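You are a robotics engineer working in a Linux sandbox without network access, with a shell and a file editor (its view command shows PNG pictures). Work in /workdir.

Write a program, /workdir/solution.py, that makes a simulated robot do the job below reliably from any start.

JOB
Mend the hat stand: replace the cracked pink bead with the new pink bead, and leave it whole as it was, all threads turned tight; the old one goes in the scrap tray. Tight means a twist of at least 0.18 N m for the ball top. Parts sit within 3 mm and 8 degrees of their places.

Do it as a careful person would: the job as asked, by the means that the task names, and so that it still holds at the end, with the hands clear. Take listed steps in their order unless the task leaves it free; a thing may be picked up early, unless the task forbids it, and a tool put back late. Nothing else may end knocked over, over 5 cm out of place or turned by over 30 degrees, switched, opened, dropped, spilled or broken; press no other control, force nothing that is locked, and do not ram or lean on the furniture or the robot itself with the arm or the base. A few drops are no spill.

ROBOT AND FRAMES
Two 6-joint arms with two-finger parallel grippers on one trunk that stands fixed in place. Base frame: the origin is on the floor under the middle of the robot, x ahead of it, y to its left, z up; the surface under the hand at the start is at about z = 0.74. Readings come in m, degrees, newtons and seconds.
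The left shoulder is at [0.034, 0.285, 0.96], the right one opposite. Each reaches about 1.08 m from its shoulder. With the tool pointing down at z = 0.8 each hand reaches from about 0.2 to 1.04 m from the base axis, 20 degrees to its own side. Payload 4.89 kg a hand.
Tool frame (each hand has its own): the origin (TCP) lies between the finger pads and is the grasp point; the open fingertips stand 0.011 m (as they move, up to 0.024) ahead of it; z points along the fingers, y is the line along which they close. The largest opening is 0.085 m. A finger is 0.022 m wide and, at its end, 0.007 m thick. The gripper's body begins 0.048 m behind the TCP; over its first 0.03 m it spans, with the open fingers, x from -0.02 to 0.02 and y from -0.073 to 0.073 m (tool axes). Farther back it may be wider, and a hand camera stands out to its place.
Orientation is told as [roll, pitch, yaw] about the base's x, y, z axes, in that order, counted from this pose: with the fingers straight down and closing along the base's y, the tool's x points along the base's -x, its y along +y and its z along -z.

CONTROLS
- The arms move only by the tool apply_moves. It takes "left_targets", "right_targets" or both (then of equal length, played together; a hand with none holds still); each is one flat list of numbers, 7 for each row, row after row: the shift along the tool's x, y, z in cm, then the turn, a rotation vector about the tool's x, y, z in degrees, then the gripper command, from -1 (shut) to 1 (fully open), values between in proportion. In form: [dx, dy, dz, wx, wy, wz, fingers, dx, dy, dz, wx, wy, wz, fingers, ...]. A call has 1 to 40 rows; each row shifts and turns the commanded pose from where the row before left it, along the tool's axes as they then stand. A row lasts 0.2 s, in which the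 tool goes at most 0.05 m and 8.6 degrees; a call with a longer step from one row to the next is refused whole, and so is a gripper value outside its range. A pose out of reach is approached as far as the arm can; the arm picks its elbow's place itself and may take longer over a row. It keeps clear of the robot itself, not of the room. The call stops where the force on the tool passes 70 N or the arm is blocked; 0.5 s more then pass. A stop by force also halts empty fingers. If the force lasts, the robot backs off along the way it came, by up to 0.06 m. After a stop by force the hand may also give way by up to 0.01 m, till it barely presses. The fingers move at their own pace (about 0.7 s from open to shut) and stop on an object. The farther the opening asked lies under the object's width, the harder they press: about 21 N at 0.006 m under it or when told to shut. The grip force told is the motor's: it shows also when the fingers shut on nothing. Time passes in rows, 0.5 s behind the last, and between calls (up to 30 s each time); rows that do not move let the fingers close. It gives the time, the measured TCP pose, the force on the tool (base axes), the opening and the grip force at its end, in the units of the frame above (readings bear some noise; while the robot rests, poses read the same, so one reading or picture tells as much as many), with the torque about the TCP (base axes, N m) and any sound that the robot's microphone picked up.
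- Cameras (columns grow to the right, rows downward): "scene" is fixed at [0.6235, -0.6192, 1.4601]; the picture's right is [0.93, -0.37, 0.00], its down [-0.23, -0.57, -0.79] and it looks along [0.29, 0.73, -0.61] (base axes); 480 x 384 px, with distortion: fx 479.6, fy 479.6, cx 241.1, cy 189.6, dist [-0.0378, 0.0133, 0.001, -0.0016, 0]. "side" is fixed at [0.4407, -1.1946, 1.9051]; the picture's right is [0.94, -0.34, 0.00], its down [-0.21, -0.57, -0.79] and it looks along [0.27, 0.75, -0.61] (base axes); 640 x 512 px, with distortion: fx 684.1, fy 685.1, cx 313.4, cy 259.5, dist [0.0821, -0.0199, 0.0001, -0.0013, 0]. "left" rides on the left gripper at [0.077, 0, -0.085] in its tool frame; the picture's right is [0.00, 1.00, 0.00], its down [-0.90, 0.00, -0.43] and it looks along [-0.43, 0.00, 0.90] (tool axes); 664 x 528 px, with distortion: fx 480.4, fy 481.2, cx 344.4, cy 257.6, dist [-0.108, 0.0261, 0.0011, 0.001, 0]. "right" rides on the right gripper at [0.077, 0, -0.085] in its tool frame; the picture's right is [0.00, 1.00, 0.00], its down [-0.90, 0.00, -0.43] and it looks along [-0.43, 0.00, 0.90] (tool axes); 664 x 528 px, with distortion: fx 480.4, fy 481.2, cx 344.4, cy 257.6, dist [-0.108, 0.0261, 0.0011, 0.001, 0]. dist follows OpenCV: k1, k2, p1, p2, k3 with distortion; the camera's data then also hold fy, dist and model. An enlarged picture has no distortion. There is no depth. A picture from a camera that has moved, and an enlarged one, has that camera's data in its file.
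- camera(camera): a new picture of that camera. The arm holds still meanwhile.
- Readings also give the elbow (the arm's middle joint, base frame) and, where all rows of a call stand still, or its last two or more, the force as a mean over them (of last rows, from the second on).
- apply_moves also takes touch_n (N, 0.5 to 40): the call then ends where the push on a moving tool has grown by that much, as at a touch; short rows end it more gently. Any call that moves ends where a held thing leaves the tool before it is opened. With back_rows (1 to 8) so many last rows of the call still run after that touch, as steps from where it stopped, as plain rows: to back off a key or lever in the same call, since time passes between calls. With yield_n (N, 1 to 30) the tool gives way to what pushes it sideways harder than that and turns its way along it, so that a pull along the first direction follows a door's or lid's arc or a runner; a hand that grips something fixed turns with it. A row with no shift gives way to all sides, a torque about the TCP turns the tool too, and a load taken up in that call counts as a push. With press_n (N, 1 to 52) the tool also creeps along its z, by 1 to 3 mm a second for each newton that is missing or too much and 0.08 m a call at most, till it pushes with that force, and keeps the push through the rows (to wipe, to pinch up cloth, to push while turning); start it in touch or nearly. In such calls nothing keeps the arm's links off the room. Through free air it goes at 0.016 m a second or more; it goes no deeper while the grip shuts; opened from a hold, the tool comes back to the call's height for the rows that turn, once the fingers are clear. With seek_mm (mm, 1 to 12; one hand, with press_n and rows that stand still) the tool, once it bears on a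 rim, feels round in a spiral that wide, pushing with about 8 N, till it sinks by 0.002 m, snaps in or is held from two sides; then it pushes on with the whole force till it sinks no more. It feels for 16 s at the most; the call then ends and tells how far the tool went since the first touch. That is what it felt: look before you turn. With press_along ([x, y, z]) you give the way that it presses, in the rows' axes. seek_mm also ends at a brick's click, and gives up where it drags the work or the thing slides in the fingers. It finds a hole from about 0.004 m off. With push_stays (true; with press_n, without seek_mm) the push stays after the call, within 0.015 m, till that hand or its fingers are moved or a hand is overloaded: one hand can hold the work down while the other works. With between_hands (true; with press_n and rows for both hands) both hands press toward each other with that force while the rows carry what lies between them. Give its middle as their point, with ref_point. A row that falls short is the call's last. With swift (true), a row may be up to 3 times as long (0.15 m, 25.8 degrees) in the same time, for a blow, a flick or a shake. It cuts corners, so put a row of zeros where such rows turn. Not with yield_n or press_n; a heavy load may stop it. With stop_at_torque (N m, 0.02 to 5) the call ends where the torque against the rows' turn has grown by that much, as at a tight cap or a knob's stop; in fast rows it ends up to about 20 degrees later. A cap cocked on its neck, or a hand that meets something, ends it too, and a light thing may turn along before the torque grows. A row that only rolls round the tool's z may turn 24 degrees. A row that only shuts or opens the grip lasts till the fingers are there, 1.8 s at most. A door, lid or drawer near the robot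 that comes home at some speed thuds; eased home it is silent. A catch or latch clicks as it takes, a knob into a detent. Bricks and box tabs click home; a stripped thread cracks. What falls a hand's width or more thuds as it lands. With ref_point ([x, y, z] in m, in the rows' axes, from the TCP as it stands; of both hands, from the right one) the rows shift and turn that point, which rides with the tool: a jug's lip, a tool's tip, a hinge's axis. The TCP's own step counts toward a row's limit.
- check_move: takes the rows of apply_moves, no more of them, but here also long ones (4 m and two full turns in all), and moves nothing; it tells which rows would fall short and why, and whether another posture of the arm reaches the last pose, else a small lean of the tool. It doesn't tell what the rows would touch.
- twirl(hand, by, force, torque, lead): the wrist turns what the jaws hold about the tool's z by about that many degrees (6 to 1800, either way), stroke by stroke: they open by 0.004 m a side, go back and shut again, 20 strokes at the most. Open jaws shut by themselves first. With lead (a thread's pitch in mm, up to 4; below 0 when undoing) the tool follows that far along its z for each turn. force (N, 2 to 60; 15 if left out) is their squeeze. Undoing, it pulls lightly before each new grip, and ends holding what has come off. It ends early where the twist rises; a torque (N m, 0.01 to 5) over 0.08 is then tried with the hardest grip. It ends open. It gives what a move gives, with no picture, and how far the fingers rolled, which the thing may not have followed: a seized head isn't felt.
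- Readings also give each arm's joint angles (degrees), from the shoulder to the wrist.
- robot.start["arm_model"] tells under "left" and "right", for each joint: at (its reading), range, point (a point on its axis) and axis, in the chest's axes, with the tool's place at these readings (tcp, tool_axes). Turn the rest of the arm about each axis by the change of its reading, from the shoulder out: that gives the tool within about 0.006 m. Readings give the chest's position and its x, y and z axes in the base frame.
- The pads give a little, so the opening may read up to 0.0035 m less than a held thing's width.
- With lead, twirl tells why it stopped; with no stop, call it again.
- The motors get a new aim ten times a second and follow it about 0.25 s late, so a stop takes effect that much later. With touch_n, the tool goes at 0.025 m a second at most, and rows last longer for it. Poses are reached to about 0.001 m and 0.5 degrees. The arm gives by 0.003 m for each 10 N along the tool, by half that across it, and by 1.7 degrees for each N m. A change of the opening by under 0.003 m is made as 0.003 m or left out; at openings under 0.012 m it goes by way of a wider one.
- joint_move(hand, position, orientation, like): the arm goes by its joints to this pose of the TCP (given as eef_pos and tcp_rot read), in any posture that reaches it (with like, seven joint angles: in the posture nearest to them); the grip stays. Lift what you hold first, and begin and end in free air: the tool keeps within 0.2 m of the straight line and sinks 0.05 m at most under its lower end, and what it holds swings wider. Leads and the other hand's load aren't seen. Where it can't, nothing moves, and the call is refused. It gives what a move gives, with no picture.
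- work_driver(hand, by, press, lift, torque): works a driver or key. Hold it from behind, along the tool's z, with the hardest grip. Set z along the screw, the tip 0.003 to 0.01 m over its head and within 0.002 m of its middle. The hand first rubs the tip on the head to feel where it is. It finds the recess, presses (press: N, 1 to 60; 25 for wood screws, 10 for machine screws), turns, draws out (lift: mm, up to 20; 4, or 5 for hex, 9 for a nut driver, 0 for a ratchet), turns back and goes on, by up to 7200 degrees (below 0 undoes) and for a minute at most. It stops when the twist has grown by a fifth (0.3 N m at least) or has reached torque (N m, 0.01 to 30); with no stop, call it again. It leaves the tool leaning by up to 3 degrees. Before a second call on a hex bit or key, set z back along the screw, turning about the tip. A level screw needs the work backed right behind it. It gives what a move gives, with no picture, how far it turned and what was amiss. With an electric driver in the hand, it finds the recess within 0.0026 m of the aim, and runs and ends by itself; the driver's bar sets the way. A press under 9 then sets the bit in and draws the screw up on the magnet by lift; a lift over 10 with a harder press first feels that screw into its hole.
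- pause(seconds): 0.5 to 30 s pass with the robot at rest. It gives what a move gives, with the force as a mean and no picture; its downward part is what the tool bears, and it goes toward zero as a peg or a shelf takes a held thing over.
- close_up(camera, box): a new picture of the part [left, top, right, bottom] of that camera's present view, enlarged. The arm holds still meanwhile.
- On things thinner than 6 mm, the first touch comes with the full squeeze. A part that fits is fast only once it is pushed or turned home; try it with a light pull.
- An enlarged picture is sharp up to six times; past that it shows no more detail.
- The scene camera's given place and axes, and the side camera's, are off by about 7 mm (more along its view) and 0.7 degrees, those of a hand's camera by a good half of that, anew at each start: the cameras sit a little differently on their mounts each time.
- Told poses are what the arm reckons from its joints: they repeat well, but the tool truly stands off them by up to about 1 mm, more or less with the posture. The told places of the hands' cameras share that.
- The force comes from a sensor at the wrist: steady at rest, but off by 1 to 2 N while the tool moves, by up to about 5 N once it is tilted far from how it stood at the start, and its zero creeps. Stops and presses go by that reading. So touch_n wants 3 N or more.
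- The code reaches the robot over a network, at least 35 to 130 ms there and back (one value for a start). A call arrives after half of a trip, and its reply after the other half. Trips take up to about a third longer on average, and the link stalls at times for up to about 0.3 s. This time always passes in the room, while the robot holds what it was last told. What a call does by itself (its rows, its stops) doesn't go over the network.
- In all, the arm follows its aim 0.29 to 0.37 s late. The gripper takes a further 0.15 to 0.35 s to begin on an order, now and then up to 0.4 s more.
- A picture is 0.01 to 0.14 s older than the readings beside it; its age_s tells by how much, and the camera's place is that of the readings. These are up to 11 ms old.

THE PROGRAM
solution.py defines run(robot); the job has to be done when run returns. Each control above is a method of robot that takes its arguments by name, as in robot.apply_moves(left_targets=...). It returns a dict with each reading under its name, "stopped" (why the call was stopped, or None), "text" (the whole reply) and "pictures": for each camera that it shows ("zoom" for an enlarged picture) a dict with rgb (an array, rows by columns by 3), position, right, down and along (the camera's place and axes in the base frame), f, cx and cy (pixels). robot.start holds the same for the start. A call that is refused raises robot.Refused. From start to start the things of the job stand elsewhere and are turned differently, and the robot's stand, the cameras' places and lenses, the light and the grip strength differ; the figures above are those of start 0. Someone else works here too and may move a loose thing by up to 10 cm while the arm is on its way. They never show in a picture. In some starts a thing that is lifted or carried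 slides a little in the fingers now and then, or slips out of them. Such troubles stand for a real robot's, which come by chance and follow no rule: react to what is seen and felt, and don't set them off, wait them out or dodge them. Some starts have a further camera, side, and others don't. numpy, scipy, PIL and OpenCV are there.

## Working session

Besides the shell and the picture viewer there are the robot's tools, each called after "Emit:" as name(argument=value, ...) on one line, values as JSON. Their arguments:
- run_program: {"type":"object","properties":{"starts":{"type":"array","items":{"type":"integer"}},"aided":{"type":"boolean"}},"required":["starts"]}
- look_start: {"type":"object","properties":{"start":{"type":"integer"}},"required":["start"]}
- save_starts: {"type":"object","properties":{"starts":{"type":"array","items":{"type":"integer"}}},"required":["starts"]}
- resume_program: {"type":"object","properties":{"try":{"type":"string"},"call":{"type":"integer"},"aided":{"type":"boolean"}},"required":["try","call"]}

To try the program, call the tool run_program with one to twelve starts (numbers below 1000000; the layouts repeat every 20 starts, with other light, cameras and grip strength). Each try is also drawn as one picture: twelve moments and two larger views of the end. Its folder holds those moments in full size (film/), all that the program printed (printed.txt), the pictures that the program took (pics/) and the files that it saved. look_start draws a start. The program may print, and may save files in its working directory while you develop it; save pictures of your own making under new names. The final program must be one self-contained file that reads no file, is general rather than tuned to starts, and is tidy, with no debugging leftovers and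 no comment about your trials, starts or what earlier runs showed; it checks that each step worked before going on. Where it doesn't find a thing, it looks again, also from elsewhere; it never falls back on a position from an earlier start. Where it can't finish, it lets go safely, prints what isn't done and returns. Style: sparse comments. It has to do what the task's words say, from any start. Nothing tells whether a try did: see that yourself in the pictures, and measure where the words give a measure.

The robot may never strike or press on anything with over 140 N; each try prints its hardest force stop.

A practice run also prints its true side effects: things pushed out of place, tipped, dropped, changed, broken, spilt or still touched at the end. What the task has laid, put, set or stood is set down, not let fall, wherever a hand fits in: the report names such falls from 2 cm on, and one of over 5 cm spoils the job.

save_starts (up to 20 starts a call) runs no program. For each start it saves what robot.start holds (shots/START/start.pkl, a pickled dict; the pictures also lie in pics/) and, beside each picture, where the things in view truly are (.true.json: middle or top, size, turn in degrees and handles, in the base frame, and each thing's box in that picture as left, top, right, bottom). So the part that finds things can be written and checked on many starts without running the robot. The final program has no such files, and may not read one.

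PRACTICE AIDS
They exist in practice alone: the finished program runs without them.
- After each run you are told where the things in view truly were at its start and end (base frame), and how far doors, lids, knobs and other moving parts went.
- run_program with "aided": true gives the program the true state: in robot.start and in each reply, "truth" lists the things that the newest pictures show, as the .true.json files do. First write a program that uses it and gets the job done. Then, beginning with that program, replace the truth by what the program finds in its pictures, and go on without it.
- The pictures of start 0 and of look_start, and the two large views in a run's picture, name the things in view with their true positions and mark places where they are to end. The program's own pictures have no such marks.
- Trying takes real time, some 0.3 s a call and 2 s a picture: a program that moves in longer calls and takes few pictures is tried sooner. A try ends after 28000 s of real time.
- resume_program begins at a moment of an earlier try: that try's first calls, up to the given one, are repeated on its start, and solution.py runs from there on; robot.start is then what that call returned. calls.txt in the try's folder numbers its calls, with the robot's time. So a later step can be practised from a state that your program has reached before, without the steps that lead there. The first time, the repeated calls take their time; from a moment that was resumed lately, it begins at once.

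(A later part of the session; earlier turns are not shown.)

```bash
cd /workdir; python3 -c "
import pickle,json,glob
for s in range(20):
    d=pickle.load(open(f'shots/{s}/start.pkl','rb'))
    print('---',s,list(d['pictures']),d['left_eef_pos'],d['right_eef_pos'],d['chest position'], d['pictures']['scene']['position'])
    seen={}
    for f in glob.glob(f'shots/{s}/pics/*.true.json'):
        t=json.load(open(f))
        t=t if isinstance(t,list) else t.get('things',t)
        for o in t:
            seen[o['name']]=o
    for n,o in seen.items(): print('   ',n,{k:v for k,v in o.items() if k not in ('name','box')})
"
```

```text
--- 0 ['scene', 'right', 'left', 'side'] [0.5258, 0.1932, 1.0861] [0.5342, -0.1696, 1.1017] [0.0001, -0.0, 0.9599] [ 0.6235 -0.6192  1.4601]
    hat stand foot {'centre': [0.856, 0.073, 0.835], 'size': [0.116, 0.116, 0.172], 'yaw': -97.0, 'tilt': 0, 'foot_top_z': [0.749, 0.921]}
    white bead {'centre': [0.856, 0.073, 0.785], 'size': [0.045, 0.043, 0.036], 'yaw': -97.0, 'tilt': 0, 'foot_top_z': [0.767, 0.803]}
    yellow bead {'centre': [0.856, 0.073, 0.821], 'size': [0.045, 0.043, 0.036], 'yaw': -97.0, 'tilt': 0, 'foot_top_z': [0.803, 0.839]}
    pink bead {'centre': [0.863, 0.187, 0.767], 'size': [0.045, 0.043, 0.036], 'yaw': 68.0, 'tilt': 0, 'foot_top_z': [0.749, 0.785]}
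    teal bead {'centre': [0.856, 0.073, 0.893], 'size': [0.045, 0.043, 0.036], 'yaw': -97.0, 'tilt': 0, 'foot_top_z': [0.875, 0.911]}
    ball top {'centre': [0.856, 0.073, 0.937], 'size': [0.055, 0.055, 0.052], 'yaw': -97.0, 'tilt': 0, 'foot_top_z': [0.911, 0.962]}
    cracked pink bead {'centre': [0.856, 0.073, 0.857], 'size': [0.045, 0.043, 0.036], 'yaw': -97.0, 'tilt': 0, 'foot_top_z': [0.839, 0.875]}
    scrap {'top': [0.813, -0.116, 0.753], 'size': [0.104, 0.084], 'yaw': -90.0}
    scrap tray {'centre': [0.813, -0.116, 0.761], 'size': [0.11, 0.09, 0.025], 'yaw': -90.0, 'tilt': 0, 'foot_top_z': [0.749, 0.774]}
--- 1 ['scene', 'right', 'left', 'side'] [0.6693, 0.4419, 1.1036] [0.5269, -0.191, 1.0833] [-0.0001, 0.0002, 0.9601] [ 0.3375 -0.59    1.1782]
    hat stand foot {'centre': [0.871, 0.159, 0.835], 'size': [0.116, 0.116, 0.172], 'yaw': -112.0, 'tilt': 0, 'foot_top_z': [0.749, 0.921]}
    white bead {'centre': [0.871, 0.159, 0.785], 'size': [0.045, 0.043, 0.036], 'yaw': -112.0, 'tilt': 0, 'foot_top_z': [0.767, 0.803]}
    yellow bead {'centre': [0.871, 0.159, 0.821], 'size': [0.045, 0.043, 0.036], 'yaw': -112.0, 'tilt': 0, 'foot_top_z': [0.803, 0.839]}
    pink bead {'centre': [0.741, 0.054, 0.767], 'size': [0.045, 0.043, 0.036], 'yaw': 178.0, 'tilt': 0, 'foot_top_z': [0.749, 0.785]}
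    teal bead {'centre': [0.871, 0.159, 0.893], 'size': [0.045, 0.043, 0.036], 'yaw': -112.0, 'tilt': 0, 'foot_top_z': [0.875, 0.911]}
    ball top {'centre': [0.871, 0.159, 0.937], 'size': [0.055, 0.055, 0.052], 'yaw': -112.0, 'tilt': 0, 'foot_top_z': [0.911, 0.962]}
    cracked pink bead {'centre': [0.871, 0.159, 0.857], 'size': [0.045, 0.043, 0.036], 'yaw': -112.0, 'tilt': 0, 'foot_top_z': [0.839, 0.875]}
    scrap {'top': [0.819, -0.079, 0.753], 'size': [0.104, 0.084], 'yaw': -87.0}
--- 2 ['scene', 'right', 'left', 'side'] [0.623, 0.2442, 1.0924] [0.6349, -0.3441, 1.0896] [0.0001, 0.0, 0.96] [ 0.2744 -1.1181  2.0221]
    hat stand foot {'centre': [0.856, -0.053, 0.835], 'size': [0.116, 0.116, 0.172], 'yaw': -74.0, 'tilt': 0, 'foot_top_z': [0.749, 0.921]}
    white bead {'centre': [0.856, -0.053, 0.785], 'size': [0.045, 0.043, 0.036], 'yaw': -74.0, 'tilt': 0, 'foot_top_z': [0.767, 0.803]}
    yellow bead {'centre': [0.856, -0.053, 0.821], 'size': [0.045, 0.043, 0.036], 'yaw': -74.0, 'tilt': 0, 'foot_top_z': [0.803, 0.839]}
    pink bead {'centre': [0.872, 0.12, 0.767], 'size': [0.045, 0.043, 0.036], 'yaw': -156.0, 'tilt': 0, 'foot_top_z': [0.749, 0.785]}
    teal bead {'centre': [0.856, -0.053, 0.893], 'size': [0.045, 0.043, 0.036], 'yaw': -74.0, 'tilt': 0, 'foot_top_z': [0.875, 0.911]}
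    ball top {'centre': [0.856, -0.053, 0.937], 'size': [0.055, 0.055, 0.052], 'yaw': -74.0, 'tilt': 0, 'foot_top_z': [0.911, 0.962]}
    cracked pink bead {'centre': [0.856, -0.053, 0.857], 'size': [0.045, 0.043, 0.036], 'yaw': -74.0, 'tilt': 0, 'foot_top_z': [0.839, 0.875]}
    scrap {'top': [0.834, -0.21, 0.753], 'size': [0.104, 0.084], 'yaw': -84.0}
    scrap tray {'centre': [0.834, -0.21, 0.761], 'size': [0.11, 0.09, 0.025], 'yaw': -84.0, 'tilt': 0, 'foot_top_z': [0.749, 0.774]}
--- 3 ['scene', 'right', 'left', 'side'] [0.5256, 0.1972, 1.1627] [0.5027, -0.2483, 1.1101] [-0.0, 0.0, 0.96] [0.6302 0.5789 1.5656]
    hat stand foot {'centre': [0.897, -0.105, 0.835], 'size': [0.116, 0.116, 0.172], 'yaw': -82.0, 'tilt': 0, 'foot_top_z': [0.749, 0.921]}
    white bead {'centre': [0.897, -0.105, 0.785], 'size': [0.045, 0.043, 0.036], 'yaw': -82.0, 'tilt': 0, 'foot_top_z': [0.767, 0.803]}
    yellow bead {'centre': [0.897, -0.105, 0.821], 'size': [0.045, 0.043, 0.036], 'yaw': -82.0, 'tilt': 0, 'foot_top_z': [0.803, 0.839]}
    pink bead {'centre': [0.781, 0.16, 0.767], 'size': [0.045, 0.043, 0.036], 'yaw': 150.0, 'tilt': 0, 'foot_top_z': [0.749, 0.785]}
    teal bead {'centre': [0.897, -0.105, 0.893], 'size': [0.045, 0.043, 0.036], 'yaw': -82.0, 'tilt': 0, 'foot_top_z': [0.875, 0.911]}
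    ball top {'centre': [0.897, -0.105, 0.937], 'size': [0.055, 0.055, 0.052], 'yaw': -82.0, 'tilt': 0, 'foot_top_z': [0.911, 0.962]}
    cracked pink bead {'centre': [0.897, -0.105, 0.857], 'size': [0.045, 0.043, 0.036], 'yaw': -82.0, 'tilt': 0, 'foot_top_z': [0.839, 0.875]}
    scrap {'top': [0.754, -0.002, 0.753], 'size': [0.104, 0.084], 'yaw': -178.0}
--- 4 ['scene', 'right', 'left', 'side'] [0.6182, 0.1759, 1.0931] [0.5782, -0.3083, 1.0835] [-0.0, 0.0001, 0.9599] [ 0.2443 -0.8864  1.5886]
    hat stand foot {'centre': [0.889, -0.099, 0.835], 'size': [0.116, 0.116, 0.172], 'yaw': -100.0, 'tilt': 0, 'foot_top_z': [0.749, 0.921]}
    white bead {'centre': [0.889, -0.099, 0.785], 'size': [0.045, 0.043, 0.036], 'yaw': -100.0, 'tilt': 0, 'foot_top_z': [0.767, 0.803]}
    yellow bead {'centre': [0.889, -0.099, 0.821], 'size': [0.045, 0.043, 0.036], 'yaw': -100.0, 'tilt': 0, 'foot_top_z': [0.803, 0.839]}
    pink bead {'centre': [0.769, -0.117, 0.767], 'size': [0.045, 0.043, 0.036], 'yaw': 58.0, 'tilt': 0, 'foot_top_z': [0.749, 0.785]}
    teal bead {'centre': [0.889, -0.099, 0.893], 'size': [0.045, 0.043, 0.036], 'yaw': -100.0, 'tilt': 0, 'foot_top_z': [0.875, 0.911]}
    ball top {'centre': [0.889, -0.099, 0.937], 'size': [0.055, 0.055, 0.052], 'yaw': -100.0, 'tilt': 0, 'foot_top_z': [0.911, 0.962]}
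    cracked pink bead {'centre': [0.889, -0.099, 0.857], 'size': [0.045, 0.043, 0.036], 'yaw': -100.0, 'tilt': 0, 'foot_top_z': [0.839, 0.875]}
    scrap {'top': [0.813, -0.296, 0.753], 'size': [0.104, 0.084], 'yaw': -92.0}
    scrap tray {'centre': [0.813, -0.296, 0.761], 'size': [0.11, 0.09, 0.025], 'yaw': -92.0, 'tilt': 0, 'foot_top_z': [0.749, 0.774]}
--- 5 ['scene', 'right', 'left', 'side'] [0.6082, 0.3305, 1.1004] [0.5443, -0.1329, 1.131] [0.0002, 0.0, 0.96] [ 0.4729 -0.4452  1.508 ]
    hat stand foot {'centre': [0.835, 0.108, 0.835], 'size': [0.116, 0.116, 0.172], 'yaw': -33.0, 'tilt': 0, 'foot_top_z': [0.749, 0.921]}
    white bead {'centre': [0.835, 0.108, 0.785], 'size': [0.045, 0.043, 0.036], 'yaw': -33.0, 'tilt': 0, 'foot_top_z': [0.767, 0.803]}
    yellow bead {'centre': [0.835, 0.108, 0.821], 'size': [0.045, 0.043, 0.036], 'yaw': -33.0, 'tilt': 0, 'foot_top_z': [0.803, 0.839]}
    pink bead {'centre': [0.882, 0.236, 0.767], 'size': [0.045, 0.043, 0.036], 'yaw': -150.0, 'tilt': 0, 'foot_top_z': [0.749, 0.785]}
    teal bead {'centre': [0.835, 0.108, 0.893], 'size': [0.045, 0.043, 0.036], 'yaw': -33.0, 'tilt': 0, 'foot_top_z': [0.875, 0.911]}
    ball top {'centre': [0.835, 0.108, 0.937], 'size': [0.055, 0.055, 0.052], 'yaw': -33.0, 'tilt': 0, 'foot_top_z': [0.911, 0.962]}
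    cracked pink bead {'centre': [0.835, 0.108, 0.857], 'size': [0.045, 0.043, 0.036], 'yaw': -33.0, 'tilt': 0, 'foot_top_z': [0.839, 0.875]}
    scrap {'top': [0.803, -0.066, 0.753], 'size': [0.104, 0.084], 'yaw': -91.0}
--- 6 ['scene', 'right', 'left', 'side'] [0.5448, 0.2412, 1.0753] [0.5833, -0.2118, 1.0808] [-0.0001, -0.0002, 0.9599] [ 0.5083 -0.507   1.481 ]
    hat stand foot {'centre': [0.88, 0.087, 0.835], 'size': [0.116, 0.116, 0.172], 'yaw': -102.0, 'tilt': 0, 'foot_top_z': [0.749, 0.921]}
    white bead {'centre': [0.88, 0.087, 0.785], 'size': [0.045, 0.043, 0.036], 'yaw': -102.0, 'tilt': 0, 'foot_top_z': [0.767, 0.803]}
    yellow bead {'centre': [0.88, 0.087, 0.821], 'size': [0.045, 0.043, 0.036], 'yaw': -102.0, 'tilt': 0, 'foot_top_z': [0.803, 0.839]}
    pink bead {'centre': [0.864, 0.321, 0.767], 'size': [0.045, 0.043, 0.036], 'yaw': -89.0, 'tilt': 0, 'foot_top_z': [0.749, 0.785]}
    teal bead {'centre': [0.88, 0.087, 0.893], 'size': [0.045, 0.043, 0.036], 'yaw': -102.0, 'tilt': 0, 'foot_top_z': [0.875, 0.911]}
    ball top {'centre': [0.88, 0.087, 0.937], 'size': [0.055, 0.055, 0.052], 'yaw': -102.0, 'tilt': 0, 'foot_top_z': [0.911, 0.962]}
    cracked pink bead {'centre': [0.88, 0.087, 0.857], 'size': [0.045, 0.043, 0.036], 'yaw': -102.0, 'tilt': 0, 'foot_top_z': [0.839, 0.875]}
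    scrap {'top': [0.825, -0.097, 0.753], 'size': [0.104, 0.084], 'yaw': -83.0}
    scrap tray {'centre': [0.825, -0.097, 0.761], 'size': [0.11, 0.09, 0.025], 'yaw': -83.0, 'tilt': 0, 'foot_top_z': [0.749, 0.774]}
--- 7 ['scene', 'right', 'left', 'side'] [0.6342, 0.3521, 1.0979] [0.5742, -0.2428, 1.1403] [0.0002, -0.0001, 0.96] [ 0.4818 -0.9634  1.5342]
    hat stand foot {'centre': [0.798, 0.043, 0.835], 'size': [0.116, 0.116, 0.172], 'yaw': -79.0, 'tilt': 0, 'foot_top_z': [0.749, 0.921]}
    white bead {'centre': [0.798, 0.043, 0.785], 'size': [0.045, 0.043, 0.036], 'yaw': -79.0, 'tilt': 0, 'foot_top_z': [0.767, 0.803]}
    yellow bead {'centre': [0.798, 0.043, 0.821], 'size': [0.045, 0.043, 0.036], 'yaw': -79.0, 'tilt': 0, 'foot_top_z': [0.803, 0.839]}
    pink bead {'centre': [0.759, 0.27, 0.767], 'size': [0.045, 0.043, 0.036], 'yaw': -61.0, 'tilt': 0, 'foot_top_z': [0.749, 0.785]}
    teal bead {'centre': [0.798, 0.043, 0.893], 'size': [0.045, 0.043, 0.036], 'yaw': -79.0, 'tilt': 0, 'foot_top_z': [0.875, 0.911]}
    ball top {'centre': [0.798, 0.043, 0.937], 'size': [0.055, 0.055, 0.052], 'yaw': -79.0, 'tilt': 0, 'foot_top_z': [0.911, 0.962]}
    cracked pink bead {'centre': [0.798, 0.043, 0.857], 'size': [0.045, 0.043, 0.036], 'yaw': -79.0, 'tilt': 0, 'foot_top_z': [0.839, 0.875]}
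    scrap {'top': [0.773, -0.182, 0.753], 'size': [0.104, 0.084], 'yaw': -91.0}
    scrap tray {'centre': [0.773, -0.182, 0.761], 'size': [0.11, 0.09, 0.025], 'yaw': -91.0, 'tilt': 0, 'foot_top_z': [0.749, 0.774]}
--- 8 ['scene', 'right', 'left', 'side'] [0.5817, 0.3016, 1.0879] [0.537, -0.1595, 1.1171] [0.0, 0.0002, 0.9601] [ 0.5158 -0.6116  1.4755]
    hat stand foot {'centre': [0.848, 0.05, 0.835], 'size': [0.116, 0.116, 0.172], 'yaw': -62.0, 'tilt': 0, 'foot_top_z': [0.749, 0.921]}
    white bead {'centre': [0.848, 0.05, 0.785], 'size': [0.045, 0.043, 0.036], 'yaw': -62.0, 'tilt': 0, 'foot_top_z': [0.767, 0.803]}
    yellow bead {'centre': [0.848, 0.05, 0.821], 'size': [0.045, 0.043, 0.036], 'yaw': -62.0, 'tilt': 0, 'foot_top_z': [0.803, 0.839]}
    pink bead {'centre': [0.939, 0.243, 0.767], 'size': [0.045, 0.043, 0.036], 'yaw': 67.0, 'tilt': 0, 'foot_top_z': [0.749, 0.785]}
    teal bead {'centre': [0.848, 0.05, 0.893], 'size': [0.045, 0.043, 0.036], 'yaw': -62.0, 'tilt': 0, 'foot_top_z': [0.875, 0.911]}
    ball top {'centre': [0.848, 0.05, 0.937], 'size': [0.055, 0.055, 0.052], 'yaw': -62.0, 'tilt': 0, 'foot_top_z': [0.911, 0.962]}
    cracked pink bead {'centre': [0.848, 0.05, 0.857], 'size': [0.045, 0.043, 0.036], 'yaw': -62.0, 'tilt': 0, 'foot_top_z': [0.839, 0.875]}
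    scrap {'top': [0.879, -0.181, 0.753], 'size': [0.104, 0.084], 'yaw': -89.0}
--- 9 ['scene', 'right', 'left', 'side'] [0.5809, 0.2397, 1.0565] [0.5288, -0.1864, 1.0749] [0.0, -0.0001, 0.9601] [ 0.5784 -0.6979  1.3784]
    hat stand foot {'centre': [0.818, 0.035, 0.835], 'size': [0.116, 0.116, 0.172], 'yaw': -115.0, 'tilt': 0, 'foot_top_z': [0.749, 0.921]}
    white bead {'centre': [0.818, 0.035, 0.785], 'size': [0.045, 0.043, 0.036], 'yaw': -115.0, 'tilt': 0, 'foot_top_z': [0.767, 0.803]}
    yellow bead {'centre': [0.818, 0.035, 0.821], 'size': [0.045, 0.043, 0.036], 'yaw': -115.0, 'tilt': 0, 'foot_top_z': [0.803, 0.839]}
    pink bead {'centre': [0.689, -0.003, 0.767], 'size': [0.045, 0.043, 0.036], 'yaw': -25.0, 'tilt': 0, 'foot_top_z': [0.749, 0.785]}
    teal bead {'centre': [0.818, 0.035, 0.893], 'size': [0.045, 0.043, 0.036], 'yaw': -115.0, 'tilt': 0, 'foot_top_z': [0.875, 0.911]}
    ball top {'centre': [0.818, 0.035, 0.937], 'size': [0.055, 0.055, 0.052], 'yaw': -115.0, 'tilt': 0, 'foot_top_z': [0.911, 0.962]}
    cracked pink bead {'centre': [0.818, 0.035, 0.857], 'size': [0.045, 0.043, 0.036], 'yaw': -115.0, 'tilt': 0, 'foot_top_z': [0.839, 0.875]}
    scrap {'top': [0.777, -0.19, 0.753], 'size': [0.104, 0.084], 'yaw': -88.0}
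    scrap tray {'centre': [0.777, -0.19, 0.761], 'size': [0.11, 0.09, 0.025], 'yaw': -88.0, 'tilt': 0, 'foot_top_z': [0.749, 0.774]}
--- 10 ['scene', 'right', 'left', 'side'] [0.5507, 0.1048, 1.1079] [0.466, -0.3105, 1.1625] [0.0, -0.0, 0.9599] [ 0.2115 -1.1361  1.1563]
    hat stand foot {'centre': [0.793, -0.07, 0.835], 'size': [0.116, 0.116, 0.172], 'yaw': -59.0, 'tilt': 0, 'foot_top_z': [0.749, 0.921]}
    white bead {'centre': [0.793, -0.07, 0.785], 'size': [0.045, 0.043, 0.036], 'yaw': -59.0, 'tilt': 0, 'foot_top_z': [0.767, 0.803]}
    yellow bead {'centre': [0.793, -0.07, 0.821], 'size': [0.045, 0.043, 0.036], 'yaw': -59.0, 'tilt': 0, 'foot_top_z': [0.803, 0.839]}
    pink bead {'centre': [0.837, 0.153, 0.767], 'size': [0.045, 0.043, 0.036], 'yaw': 23.0, 'tilt': 0, 'foot_top_z': [0.749, 0.785]}
    teal bead {'centre': [0.793, -0.07, 0.893], 'size': [0.045, 0.043, 0.036], 'yaw': -59.0, 'tilt': 0, 'foot_top_z': [0.875, 0.911]}
    ball top {'centre': [0.793, -0.07, 0.937], 'size': [0.055, 0.055, 0.052], 'yaw': -59.0, 'tilt': 0, 'foot_top_z': [0.911, 0.962]}
    cracked pink bead {'centre': [0.793, -0.07, 0.857], 'size': [0.045, 0.043, 0.036], 'yaw': -59.0, 'tilt': 0, 'foot_top_z': [0.839, 0.875]}
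    scrap {'top': [0.754, -0.217, 0.753], 'size': [0.104, 0.084], 'yaw': -94.0}
--- 11 ['scene', 'right', 'left', 'side'] [0.5774, 0.2141, 1.0775] [0.5017, -0.2486, 1.0934] [0.0001, -0.0001, 0.9599] [ 0.2908 -0.8006  1.7936]
    hat stand foot {'centre': [0.844, 0.053, 0.835], 'size': [0.116, 0.116, 0.172], 'yaw': -75.0, 'tilt': 0, 'foot_top_z': [0.749, 0.921]}
    white bead {'centre': [0.844, 0.053, 0.785], 'size': [0.045, 0.043, 0.036], 'yaw': -75.0, 'tilt': 0, 'foot_top_z': [0.767, 0.803]}
    yellow bead {'centre': [0.844, 0.053, 0.821], 'size': [0.045, 0.043, 0.036], 'yaw': -75.0, 'tilt': 0, 'foot_top_z': [0.803, 0.839]}
    pink bead {'centre': [0.873, 0.216, 0.767], 'size': [0.045, 0.043, 0.036], 'yaw': 104.0, 'tilt': 0, 'foot_top_z': [0.749, 0.785]}
    teal bead {'centre': [0.844, 0.053, 0.893], 'size': [0.045, 0.043, 0.036], 'yaw': -75.0, 'tilt': 0, 'foot_top_z': [0.875, 0.911]}
    ball top {'centre': [0.844, 0.053, 0.937], 'size': [0.055, 0.055, 0.052], 'yaw': -75.0, 'tilt': 0, 'foot_top_z': [0.911, 0.962]}
    cracked pink bead {'centre': [0.844, 0.053, 0.857], 'size': [0.045, 0.043, 0.036], 'yaw': -75.0, 'tilt': 0, 'foot_top_z': [0.839, 0.875]}
    scrap {'top': [0.876, -0.083, 0.753], 'size': [0.104, 0.084], 'yaw': -149.0}
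--- 12 ['scene', 'right', 'left', 'side'] [0.5378, 0.1572, 1.0749] [0.6774, -0.3691, 1.0619] [0.0002, 0.0001, 0.9599] [0.2487 1.1    1.9759]
    hat stand foot {'centre': [0.755, -0.005, 0.835], 'size': [0.116, 0.116, 0.172], 'yaw': -53.0, 'tilt': 0, 'foot_top_z': [0.749, 0.921]}
    white bead {'centre': [0.755, -0.005, 0.785], 'size': [0.045, 0.043, 0.036], 'yaw': -53.0, 'tilt': 0, 'foot_top_z': [0.767, 0.803]}
    yellow bead {'centre': [0.755, -0.005, 0.821], 'size': [0.045, 0.043, 0.036], 'yaw': -53.0, 'tilt': 0, 'foot_top_z': [0.803, 0.839]}
    pink bead {'centre': [0.759, 0.245, 0.767], 'size': [0.045, 0.043, 0.036], 'yaw': 154.0, 'tilt': 0, 'foot_top_z': [0.749, 0.785]}
    teal bead {'centre': [0.755, -0.005, 0.893], 'size': [0.045, 0.043, 0.036], 'yaw': -53.0, 'tilt': 0, 'foot_top_z': [0.875, 0.911]}
    ball top {'centre': [0.755, -0.005, 0.937], 'size': [0.055, 0.055, 0.052], 'yaw': -53.0, 'tilt': 0, 'foot_top_z': [0.911, 0.962]}
    cracked pink bead {'centre': [0.755, -0.005, 0.857], 'size': [0.045, 0.043, 0.036], 'yaw': -53.0, 'tilt': 0, 'foot_top_z': [0.839, 0.875]}
    scrap {'top': [0.749, -0.189, 0.753], 'size': [0.104, 0.084], 'yaw': -86.0}
    scrap tray {'centre': [0.749, -0.189, 0.761], 'size': [0.11, 0.09, 0.025], 'yaw': -86.0, 'tilt': 0, 'foot_top_z': [0.749, 0.774]}
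--- 13 ['scene', 'right', 'left', 'side'] [0.5155, 0.3252, 1.07] [0.5404, -0.1476, 1.14] [0.0001, -0.0002, 0.96] [ 0.2793 -0.9712  2.0268]
    hat stand foot {'centre': [0.849, 0.093, 0.835], 'size': [0.116, 0.116, 0.172], 'yaw': -58.0, 'tilt': 0, 'foot_top_z': [0.749, 0.921]}
    white bead {'centre': [0.849, 0.093, 0.785], 'size': [0.045, 0.043, 0.036], 'yaw': -58.0, 'tilt': 0, 'foot_top_z': [0.767, 0.803]}
    yellow bead {'centre': [0.849, 0.093, 0.821], 'size': [0.045, 0.043, 0.036], 'yaw': -58.0, 'tilt': 0, 'foot_top_z': [0.803, 0.839]}
    pink bead {'centre': [0.745, 0.225, 0.767], 'size': [0.045, 0.043, 0.036], 'yaw': 21.0, 'tilt': 0, 'foot_top_z': [0.749, 0.785]}
    teal bead {'centre': [0.849, 0.093, 0.893], 'size': [0.045, 0.043, 0.036], 'yaw': -58.0, 'tilt': 0, 'foot_top_z': [0.875, 0.911]}
    ball top {'centre': [0.849, 0.093, 0.937], 'size': [0.055, 0.055, 0.052], 'yaw': -58.0, 'tilt': 0, 'foot_top_z': [0.911, 0.962]}
    cracked pink bead {'centre': [0.849, 0.093, 0.857], 'size': [0.045, 0.043, 0.036], 'yaw': -58.0, 'tilt': 0, 'foot_top_z': [0.839, 0.875]}
    scrap {'top': [0.782, -0.077, 0.753], 'size': [0.104, 0.084], 'yaw': -94.0}
--- 14 ['scene', 'right', 'left', 'side'] [0.5684, 0.2817, 1.063] [0.5222, -0.2037, 1.1281] [0.0002, 0.0002, 0.96] [ 0.6903 -0.6138  1.5347]
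    hat stand foot {'centre': [0.876, 0.102, 0.835], 'size': [0.116, 0.116, 0.172], 'yaw': -83.0, 'tilt': 0, 'foot_top_z': [0.749, 0.921]}
    white bead {'centre': [0.876, 0.102, 0.785], 'size': [0.045, 0.043, 0.036], 'yaw': -83.0, 'tilt': 0, 'foot_top_z': [0.767, 0.803]}
    yellow bead {'centre': [0.876, 0.102, 0.821], 'size': [0.045, 0.043, 0.036], 'yaw': -83.0, 'tilt': 0, 'foot_top_z': [0.803, 0.839]}
    pink bead {'centre': [0.787, 0.252, 0.767], 'size': [0.045, 0.043, 0.036], 'yaw': -176.0, 'tilt': 0, 'foot_top_z': [0.749, 0.785]}
    teal bead {'centre': [0.876, 0.102, 0.893], 'size': [0.045, 0.043, 0.036], 'yaw': -83.0, 'tilt': 0, 'foot_top_z': [0.875, 0.911]}
    ball top {'centre': [0.876, 0.102, 0.937], 'size': [0.055, 0.055, 0.052], 'yaw': -83.0, 'tilt': 0, 'foot_top_z': [0.911, 0.962]}
    cracked pink bead {'centre': [0.876, 0.102, 0.857], 'size': [0.045, 0.043, 0.036], 'yaw': -83.0, 'tilt': 0, 'foot_top_z': [0.839, 0.875]}
    scrap {'top': [0.857, -0.056, 0.753], 'size': [0.104, 0.084], 'yaw': -94.0}
--- 15 ['scene', 'right', 'left', 'side'] [0.5309, 0.179, 1.1134] [0.5214, -0.2056, 1.0776] [0.0002, -0.0, 0.9601] [0.4881 0.6355 1.3832]
    hat stand foot {'centre': [0.807, -0.011, 0.835], 'size': [0.116, 0.116, 0.172], 'yaw': -84.0, 'tilt': 0, 'foot_top_z': [0.749, 0.921]}
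    white bead {'centre': [0.807, -0.011, 0.785], 'size': [0.045, 0.043, 0.036], 'yaw': -84.0, 'tilt': 0, 'foot_top_z': [0.767, 0.803]}
    yellow bead {'centre': [0.807, -0.011, 0.821], 'size': [0.045, 0.043, 0.036], 'yaw': -84.0, 'tilt': 0, 'foot_top_z': [0.803, 0.839]}
    pink bead {'centre': [0.824, 0.099, 0.767], 'size': [0.045, 0.043, 0.036], 'yaw': -145.0, 'tilt': 0, 'foot_top_z': [0.749, 0.785]}
    teal bead {'centre': [0.807, -0.011, 0.893], 'size': [0.045, 0.043, 0.036], 'yaw': -84.0, 'tilt': 0, 'foot_top_z': [0.875, 0.911]}
    ball top {'centre': [0.807, -0.011, 0.937], 'size': [0.055, 0.055, 0.052], 'yaw': -84.0, 'tilt': 0, 'foot_top_z': [0.911, 0.962]}
    cracked pink bead {'centre': [0.807, -0.011, 0.857], 'size': [0.045, 0.043, 0.036], 'yaw': -84.0, 'tilt': 0, 'foot_top_z': [0.839, 0.875]}
    scrap {'top': [0.794, -0.159, 0.753], 'size': [0.104, 0.084], 'yaw': -87.0}
    scrap tray {'centre': [0.794, -0.159, 0.761], 'size': [0.11, 0.09, 0.025], 'yaw': -87.0, 'tilt': 0, 'foot_top_z': [0.749, 0.774]}
--- 16 ['scene', 'right', 'left', 'side'] [0.6084, 0.3302, 1.0946] [0.5426, -0.1384, 1.0581] [-0.0, -0.0, 0.9599] [0.3773 0.9828 1.6496]
    hat stand foot {'centre': [0.908, 0.192, 0.835], 'size': [0.116, 0.116, 0.172], 'yaw': -102.0, 'tilt': 0, 'foot_top_z': [0.749, 0.921]}
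    white bead {'centre': [0.908, 0.192, 0.785], 'size': [0.045, 0.043, 0.036], 'yaw': -102.0, 'tilt': 0, 'foot_top_z': [0.767, 0.803]}
    yellow bead {'centre': [0.908, 0.192, 0.821], 'size': [0.045, 0.043, 0.036], 'yaw': -102.0, 'tilt': 0, 'foot_top_z': [0.803, 0.839]}
    pink bead {'centre': [0.989, 0.302, 0.767], 'size': [0.045, 0.043, 0.036], 'yaw': 135.0, 'tilt': 0, 'foot_top_z': [0.749, 0.785]}
    teal bead {'centre': [0.908, 0.192, 0.893], 'size': [0.045, 0.043, 0.036], 'yaw': -102.0, 'tilt': 0, 'foot_top_z': [0.875, 0.911]}
    ball top {'centre': [0.908, 0.192, 0.937], 'size': [0.055, 0.055, 0.052], 'yaw': -102.0, 'tilt': 0, 'foot_top_z': [0.911, 0.962]}
    cracked pink bead {'centre': [0.908, 0.192, 0.857], 'size': [0.045, 0.043, 0.036], 'yaw': -102.0, 'tilt': 0, 'foot_top_z': [0.839, 0.875]}
    scrap {'top': [0.865, -0.043, 0.753], 'size': [0.104, 0.084], 'yaw': -97.0}
--- 17 ['scene', 'right', 'left', 'side'] [0.5248, 0.1982, 1.1619] [0.5749, -0.3852, 1.1381] [-0.0001, -0.0001, 0.9598] [ 0.6528 -0.7279  1.5477]
    hat stand foot {'centre': [0.861, -0.058, 0.835], 'size': [0.116, 0.116, 0.172], 'yaw': -90.0, 'tilt': 0, 'foot_top_z': [0.749, 0.921]}
    white bead {'centre': [0.861, -0.058, 0.785], 'size': [0.045, 0.043, 0.036], 'yaw': -90.0, 'tilt': 0, 'foot_top_z': [0.767, 0.803]}
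    yellow bead {'centre': [0.861, -0.058, 0.821], 'size': [0.045, 0.043, 0.036], 'yaw': -90.0, 'tilt': 0, 'foot_top_z': [0.803, 0.839]}
    pink bead {'centre': [0.844, 0.225, 0.767], 'size': [0.045, 0.043, 0.036], 'yaw': -150.0, 'tilt': 0, 'foot_top_z': [0.749, 0.785]}
    teal bead {'centre': [0.861, -0.058, 0.893], 'size': [0.045, 0.043, 0.036], 'yaw': -90.0, 'tilt': 0, 'foot_top_z': [0.875, 0.911]}
    ball top {'centre': [0.861, -0.058, 0.937], 'size': [0.055, 0.055, 0.052], 'yaw': -90.0, 'tilt': 0, 'foot_top_z': [0.911, 0.962]}
    cracked pink bead {'centre': [0.861, -0.058, 0.857], 'size': [0.045, 0.043, 0.036], 'yaw': -90.0, 'tilt': 0, 'foot_top_z': [0.839, 0.875]}
    scrap {'top': [0.865, -0.202, 0.753], 'size': [0.104, 0.084], 'yaw': -93.0}
--- 18 ['scene', 'right', 'left', 'side'] [0.5014, 0.3197, 1.15] [0.5725, -0.1755, 1.0662] [-0.0, 0.0001, 0.9599] [ 0.53   -0.8772  1.6669]
    hat stand foot {'centre': [0.785, 0.175, 0.835], 'size': [0.116, 0.116, 0.172], 'yaw': -91.0, 'tilt': 0, 'foot_top_z': [0.749, 0.921]}
    white bead {'centre': [0.785, 0.175, 0.785], 'size': [0.045, 0.043, 0.036], 'yaw': -91.0, 'tilt': 0, 'foot_top_z': [0.767, 0.803]}
    yellow bead {'centre': [0.785, 0.175, 0.821], 'size': [0.045, 0.043, 0.036], 'yaw': -91.0, 'tilt': 0, 'foot_top_z': [0.803, 0.839]}
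    pink bead {'centre': [0.743, 0.304, 0.767], 'size': [0.045, 0.043, 0.036], 'yaw': 1.0, 'tilt': 0, 'foot_top_z': [0.749, 0.785]}
    teal bead {'centre': [0.785, 0.175, 0.893], 'size': [0.045, 0.043, 0.036], 'yaw': -91.0, 'tilt': 0, 'foot_top_z': [0.875, 0.911]}
    ball top {'centre': [0.785, 0.175, 0.937], 'size': [0.055, 0.055, 0.052], 'yaw': -91.0, 'tilt': 0, 'foot_top_z': [0.911, 0.962]}
    cracked pink bead {'centre': [0.785, 0.175, 0.857], 'size': [0.045, 0.043, 0.036], 'yaw': -91.0, 'tilt': 0, 'foot_top_z': [0.839, 0.875]}
    scrap {'top': [0.753, -0.089, 0.753], 'size': [0.104, 0.084], 'yaw': -84.0}
    scrap tray {'centre': [0.753, -0.089, 0.761], 'size': [0.11, 0.09, 0.025], 'yaw': -84.0, 'tilt': 0, 'foot_top_z': [0.749, 0.774]}
--- 19 ['scene', 'right', 'left', 'side'] [0.491, 0.2706, 1.1453] [0.6124, -0.2281, 1.1299] [-0.0001, 0.0001, 0.96] [0.3863 0.6131 1.4578]
    hat stand foot {'centre': [0.811, 0.078, 0.835], 'size': [0.116, 0.116, 0.172], 'yaw': -101.0, 'tilt': 0, 'foot_top_z': [0.749, 0.921]}
    white bead {'centre': [0.811, 0.078, 0.785], 'size': [0.045, 0.043, 0.036], 'yaw': -101.0, 'tilt': 0, 'foot_top_z': [0.767, 0.803]}
    yellow bead {'centre': [0.811, 0.078, 0.821], 'size': [0.045, 0.043, 0.036], 'yaw': -101.0, 'tilt': 0, 'foot_top_z': [0.803, 0.839]}
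    pink bead {'centre': [0.698, 0.126, 0.767], 'size': [0.045, 0.043, 0.036], 'yaw': -73.0, 'tilt': 0, 'foot_top_z': [0.749, 0.785]}
    teal bead {'centre': [0.811, 0.078, 0.893], 'size': [0.045, 0.043, 0.036], 'yaw': -101.0, 'tilt': 0, 'foot_top_z': [0.875, 0.911]}
    ball top {'centre': [0.811, 0.078, 0.937], 'size': [0.055, 0.055, 0.052], 'yaw': -101.0, 'tilt': 0, 'foot_top_z': [0.911, 0.962]}
    cracked pink bead {'centre': [0.811, 0.078, 0.857], 'size': [0.045, 0.043, 0.036], 'yaw': -101.0, 'tilt': 0, 'foot_top_z': [0.839, 0.875]}
    scrap {'top': [0.756, -0.123, 0.753], 'size': [0.104, 0.084], 'yaw': -94.0}
    scrap tray {'centre': [0.756, -0.123, 0.761], 'size': [0.11, 0.09, 0.025], 'yaw': -94.0, 'tilt': 0, 'foot_top_z': [0.749, 0.774]}
```

```bash
cd /workdir; mkdir -p my; python3 -c "
import pickle,numpy as np,cv2
for cam,name in (('scene','scene'),('left','left'),('right','right')):
    ims=[]
    for s in range(20):
        d=pickle.load(open(f'shots/{s}/start.pkl','rb'))
        im=d['pictures'][cam]['rgb']
        im=cv2.resize(im,(400,320),interpolation=cv2.INTER_AREA).copy()
        cv2.putText(im,str(s),(5,20),0,0.7,(0,255,0),2)
        ims.append(im)
    m=np.vstack([np.hstack(ims[i*5:i*5+5]) for i in range(4)])
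    cv2.imwrite(f'my/m_{name}.png',m[...,::-1])
for s in range(20):
    d=pickle.load(open(f'shots/{s}/start.pkl','rb'))
    print(s,[(c,p['rgb'].shape[:2],p['f']) for c,p in d['pictures'].items()])
"
```

```text
0 [('scene', (384, 480), 479.6), ('right', (528, 664), 480.4), ('left', (528, 664), 480.4), ('side', (512, 640), 684.1)]
1 [('scene', (384, 480), 494.8), ('right', (528, 664), 480.4), ('left', (528, 664), 480.4), ('side', (512, 640), 684.1)]
2 [('scene', (384, 480), 494.8), ('right', (528, 664), 480.4), ('left', (528, 664), 480.4), ('side', (512, 640), 684.1)]
3 [('scene', (384, 480), 423.8), ('right', (528, 664), 480.4), ('left', (528, 664), 480.4), ('side', (512, 640), 684.1)]
4 [('scene', (384, 480), 494.8), ('right', (528, 664), 480.4), ('left', (528, 664), 480.4), ('side', (512, 640), 684.1)]
5 [('scene', (384, 480), 494.8), ('right', (528, 664), 480.4), ('left', (528, 664), 480.4), ('side', (512, 640), 684.1)]
6 [('scene', (384, 480), 494.8), ('right', (528, 664), 480.4), ('left', (528, 664), 480.4), ('side', (512, 640), 684.1)]
7 [('scene', (384, 480), 494.8), ('right', (528, 664), 480.4), ('left', (528, 664), 480.4), ('side', (512, 640), 684.1)]
8 [('scene', (384, 480), 494.8), ('right', (528, 664), 480.4), ('left', (528, 664), 480.4), ('side', (512, 640), 608.8)]
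9 [('scene', (384, 480), 444.8), ('right', (528, 664), 480.4), ('left', (528, 664), 480.4), ('side', (512, 640), 684.1)]
10 [('scene', (384, 480), 494.8), ('right', (528, 664), 480.4), ('left', (528, 664), 480.4), ('side', (512, 640), 533.9)]
11 [('scene', (384, 480), 494.8), ('right', (528, 664), 480.4), ('left', (528, 664), 480.4), ('side', (512, 640), 463.1)]
12 [('scene', (384, 480), 494.8), ('right', (528, 664), 480.4), ('left', (528, 664), 480.4), ('side', (512, 640), 618.8)]
13 [('scene', (384, 480), 494.8), ('right', (528, 664), 480.4), ('left', (528, 664), 480.4), ('side', (512, 640), 684.1)]
14 [('scene', (384, 480), 431.2), ('right', (528, 664), 480.4), ('left', (528, 664), 480.4), ('side', (512, 640), 684.1)]
15 [('scene', (384, 480), 494.8), ('right', (528, 664), 480.4), ('left', (528, 664), 480.4), ('side', (512, 640), 684.1)]
16 [('scene', (384, 480), 494.8), ('right', (528, 664), 480.4), ('left', (528, 664), 480.4), ('side', (512, 640), 674.8)]
17 [('scene', (384, 480), 494.8), ('right', (528, 664), 480.4), ('left', (528, 664), 480.4), ('side', (512, 640), 684.1)]
18 [('scene', (384, 480), 494.8), ('right', (528, 664), 480.4), ('left', (528, 664), 480.4), ('side', (512, 640), 684.1)]
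19 [('scene', (384, 480), 494.8), ('right', (528, 664), 480.4), ('left', (528, 664), 480.4), ('side', (512, 640), 605.7)]
```

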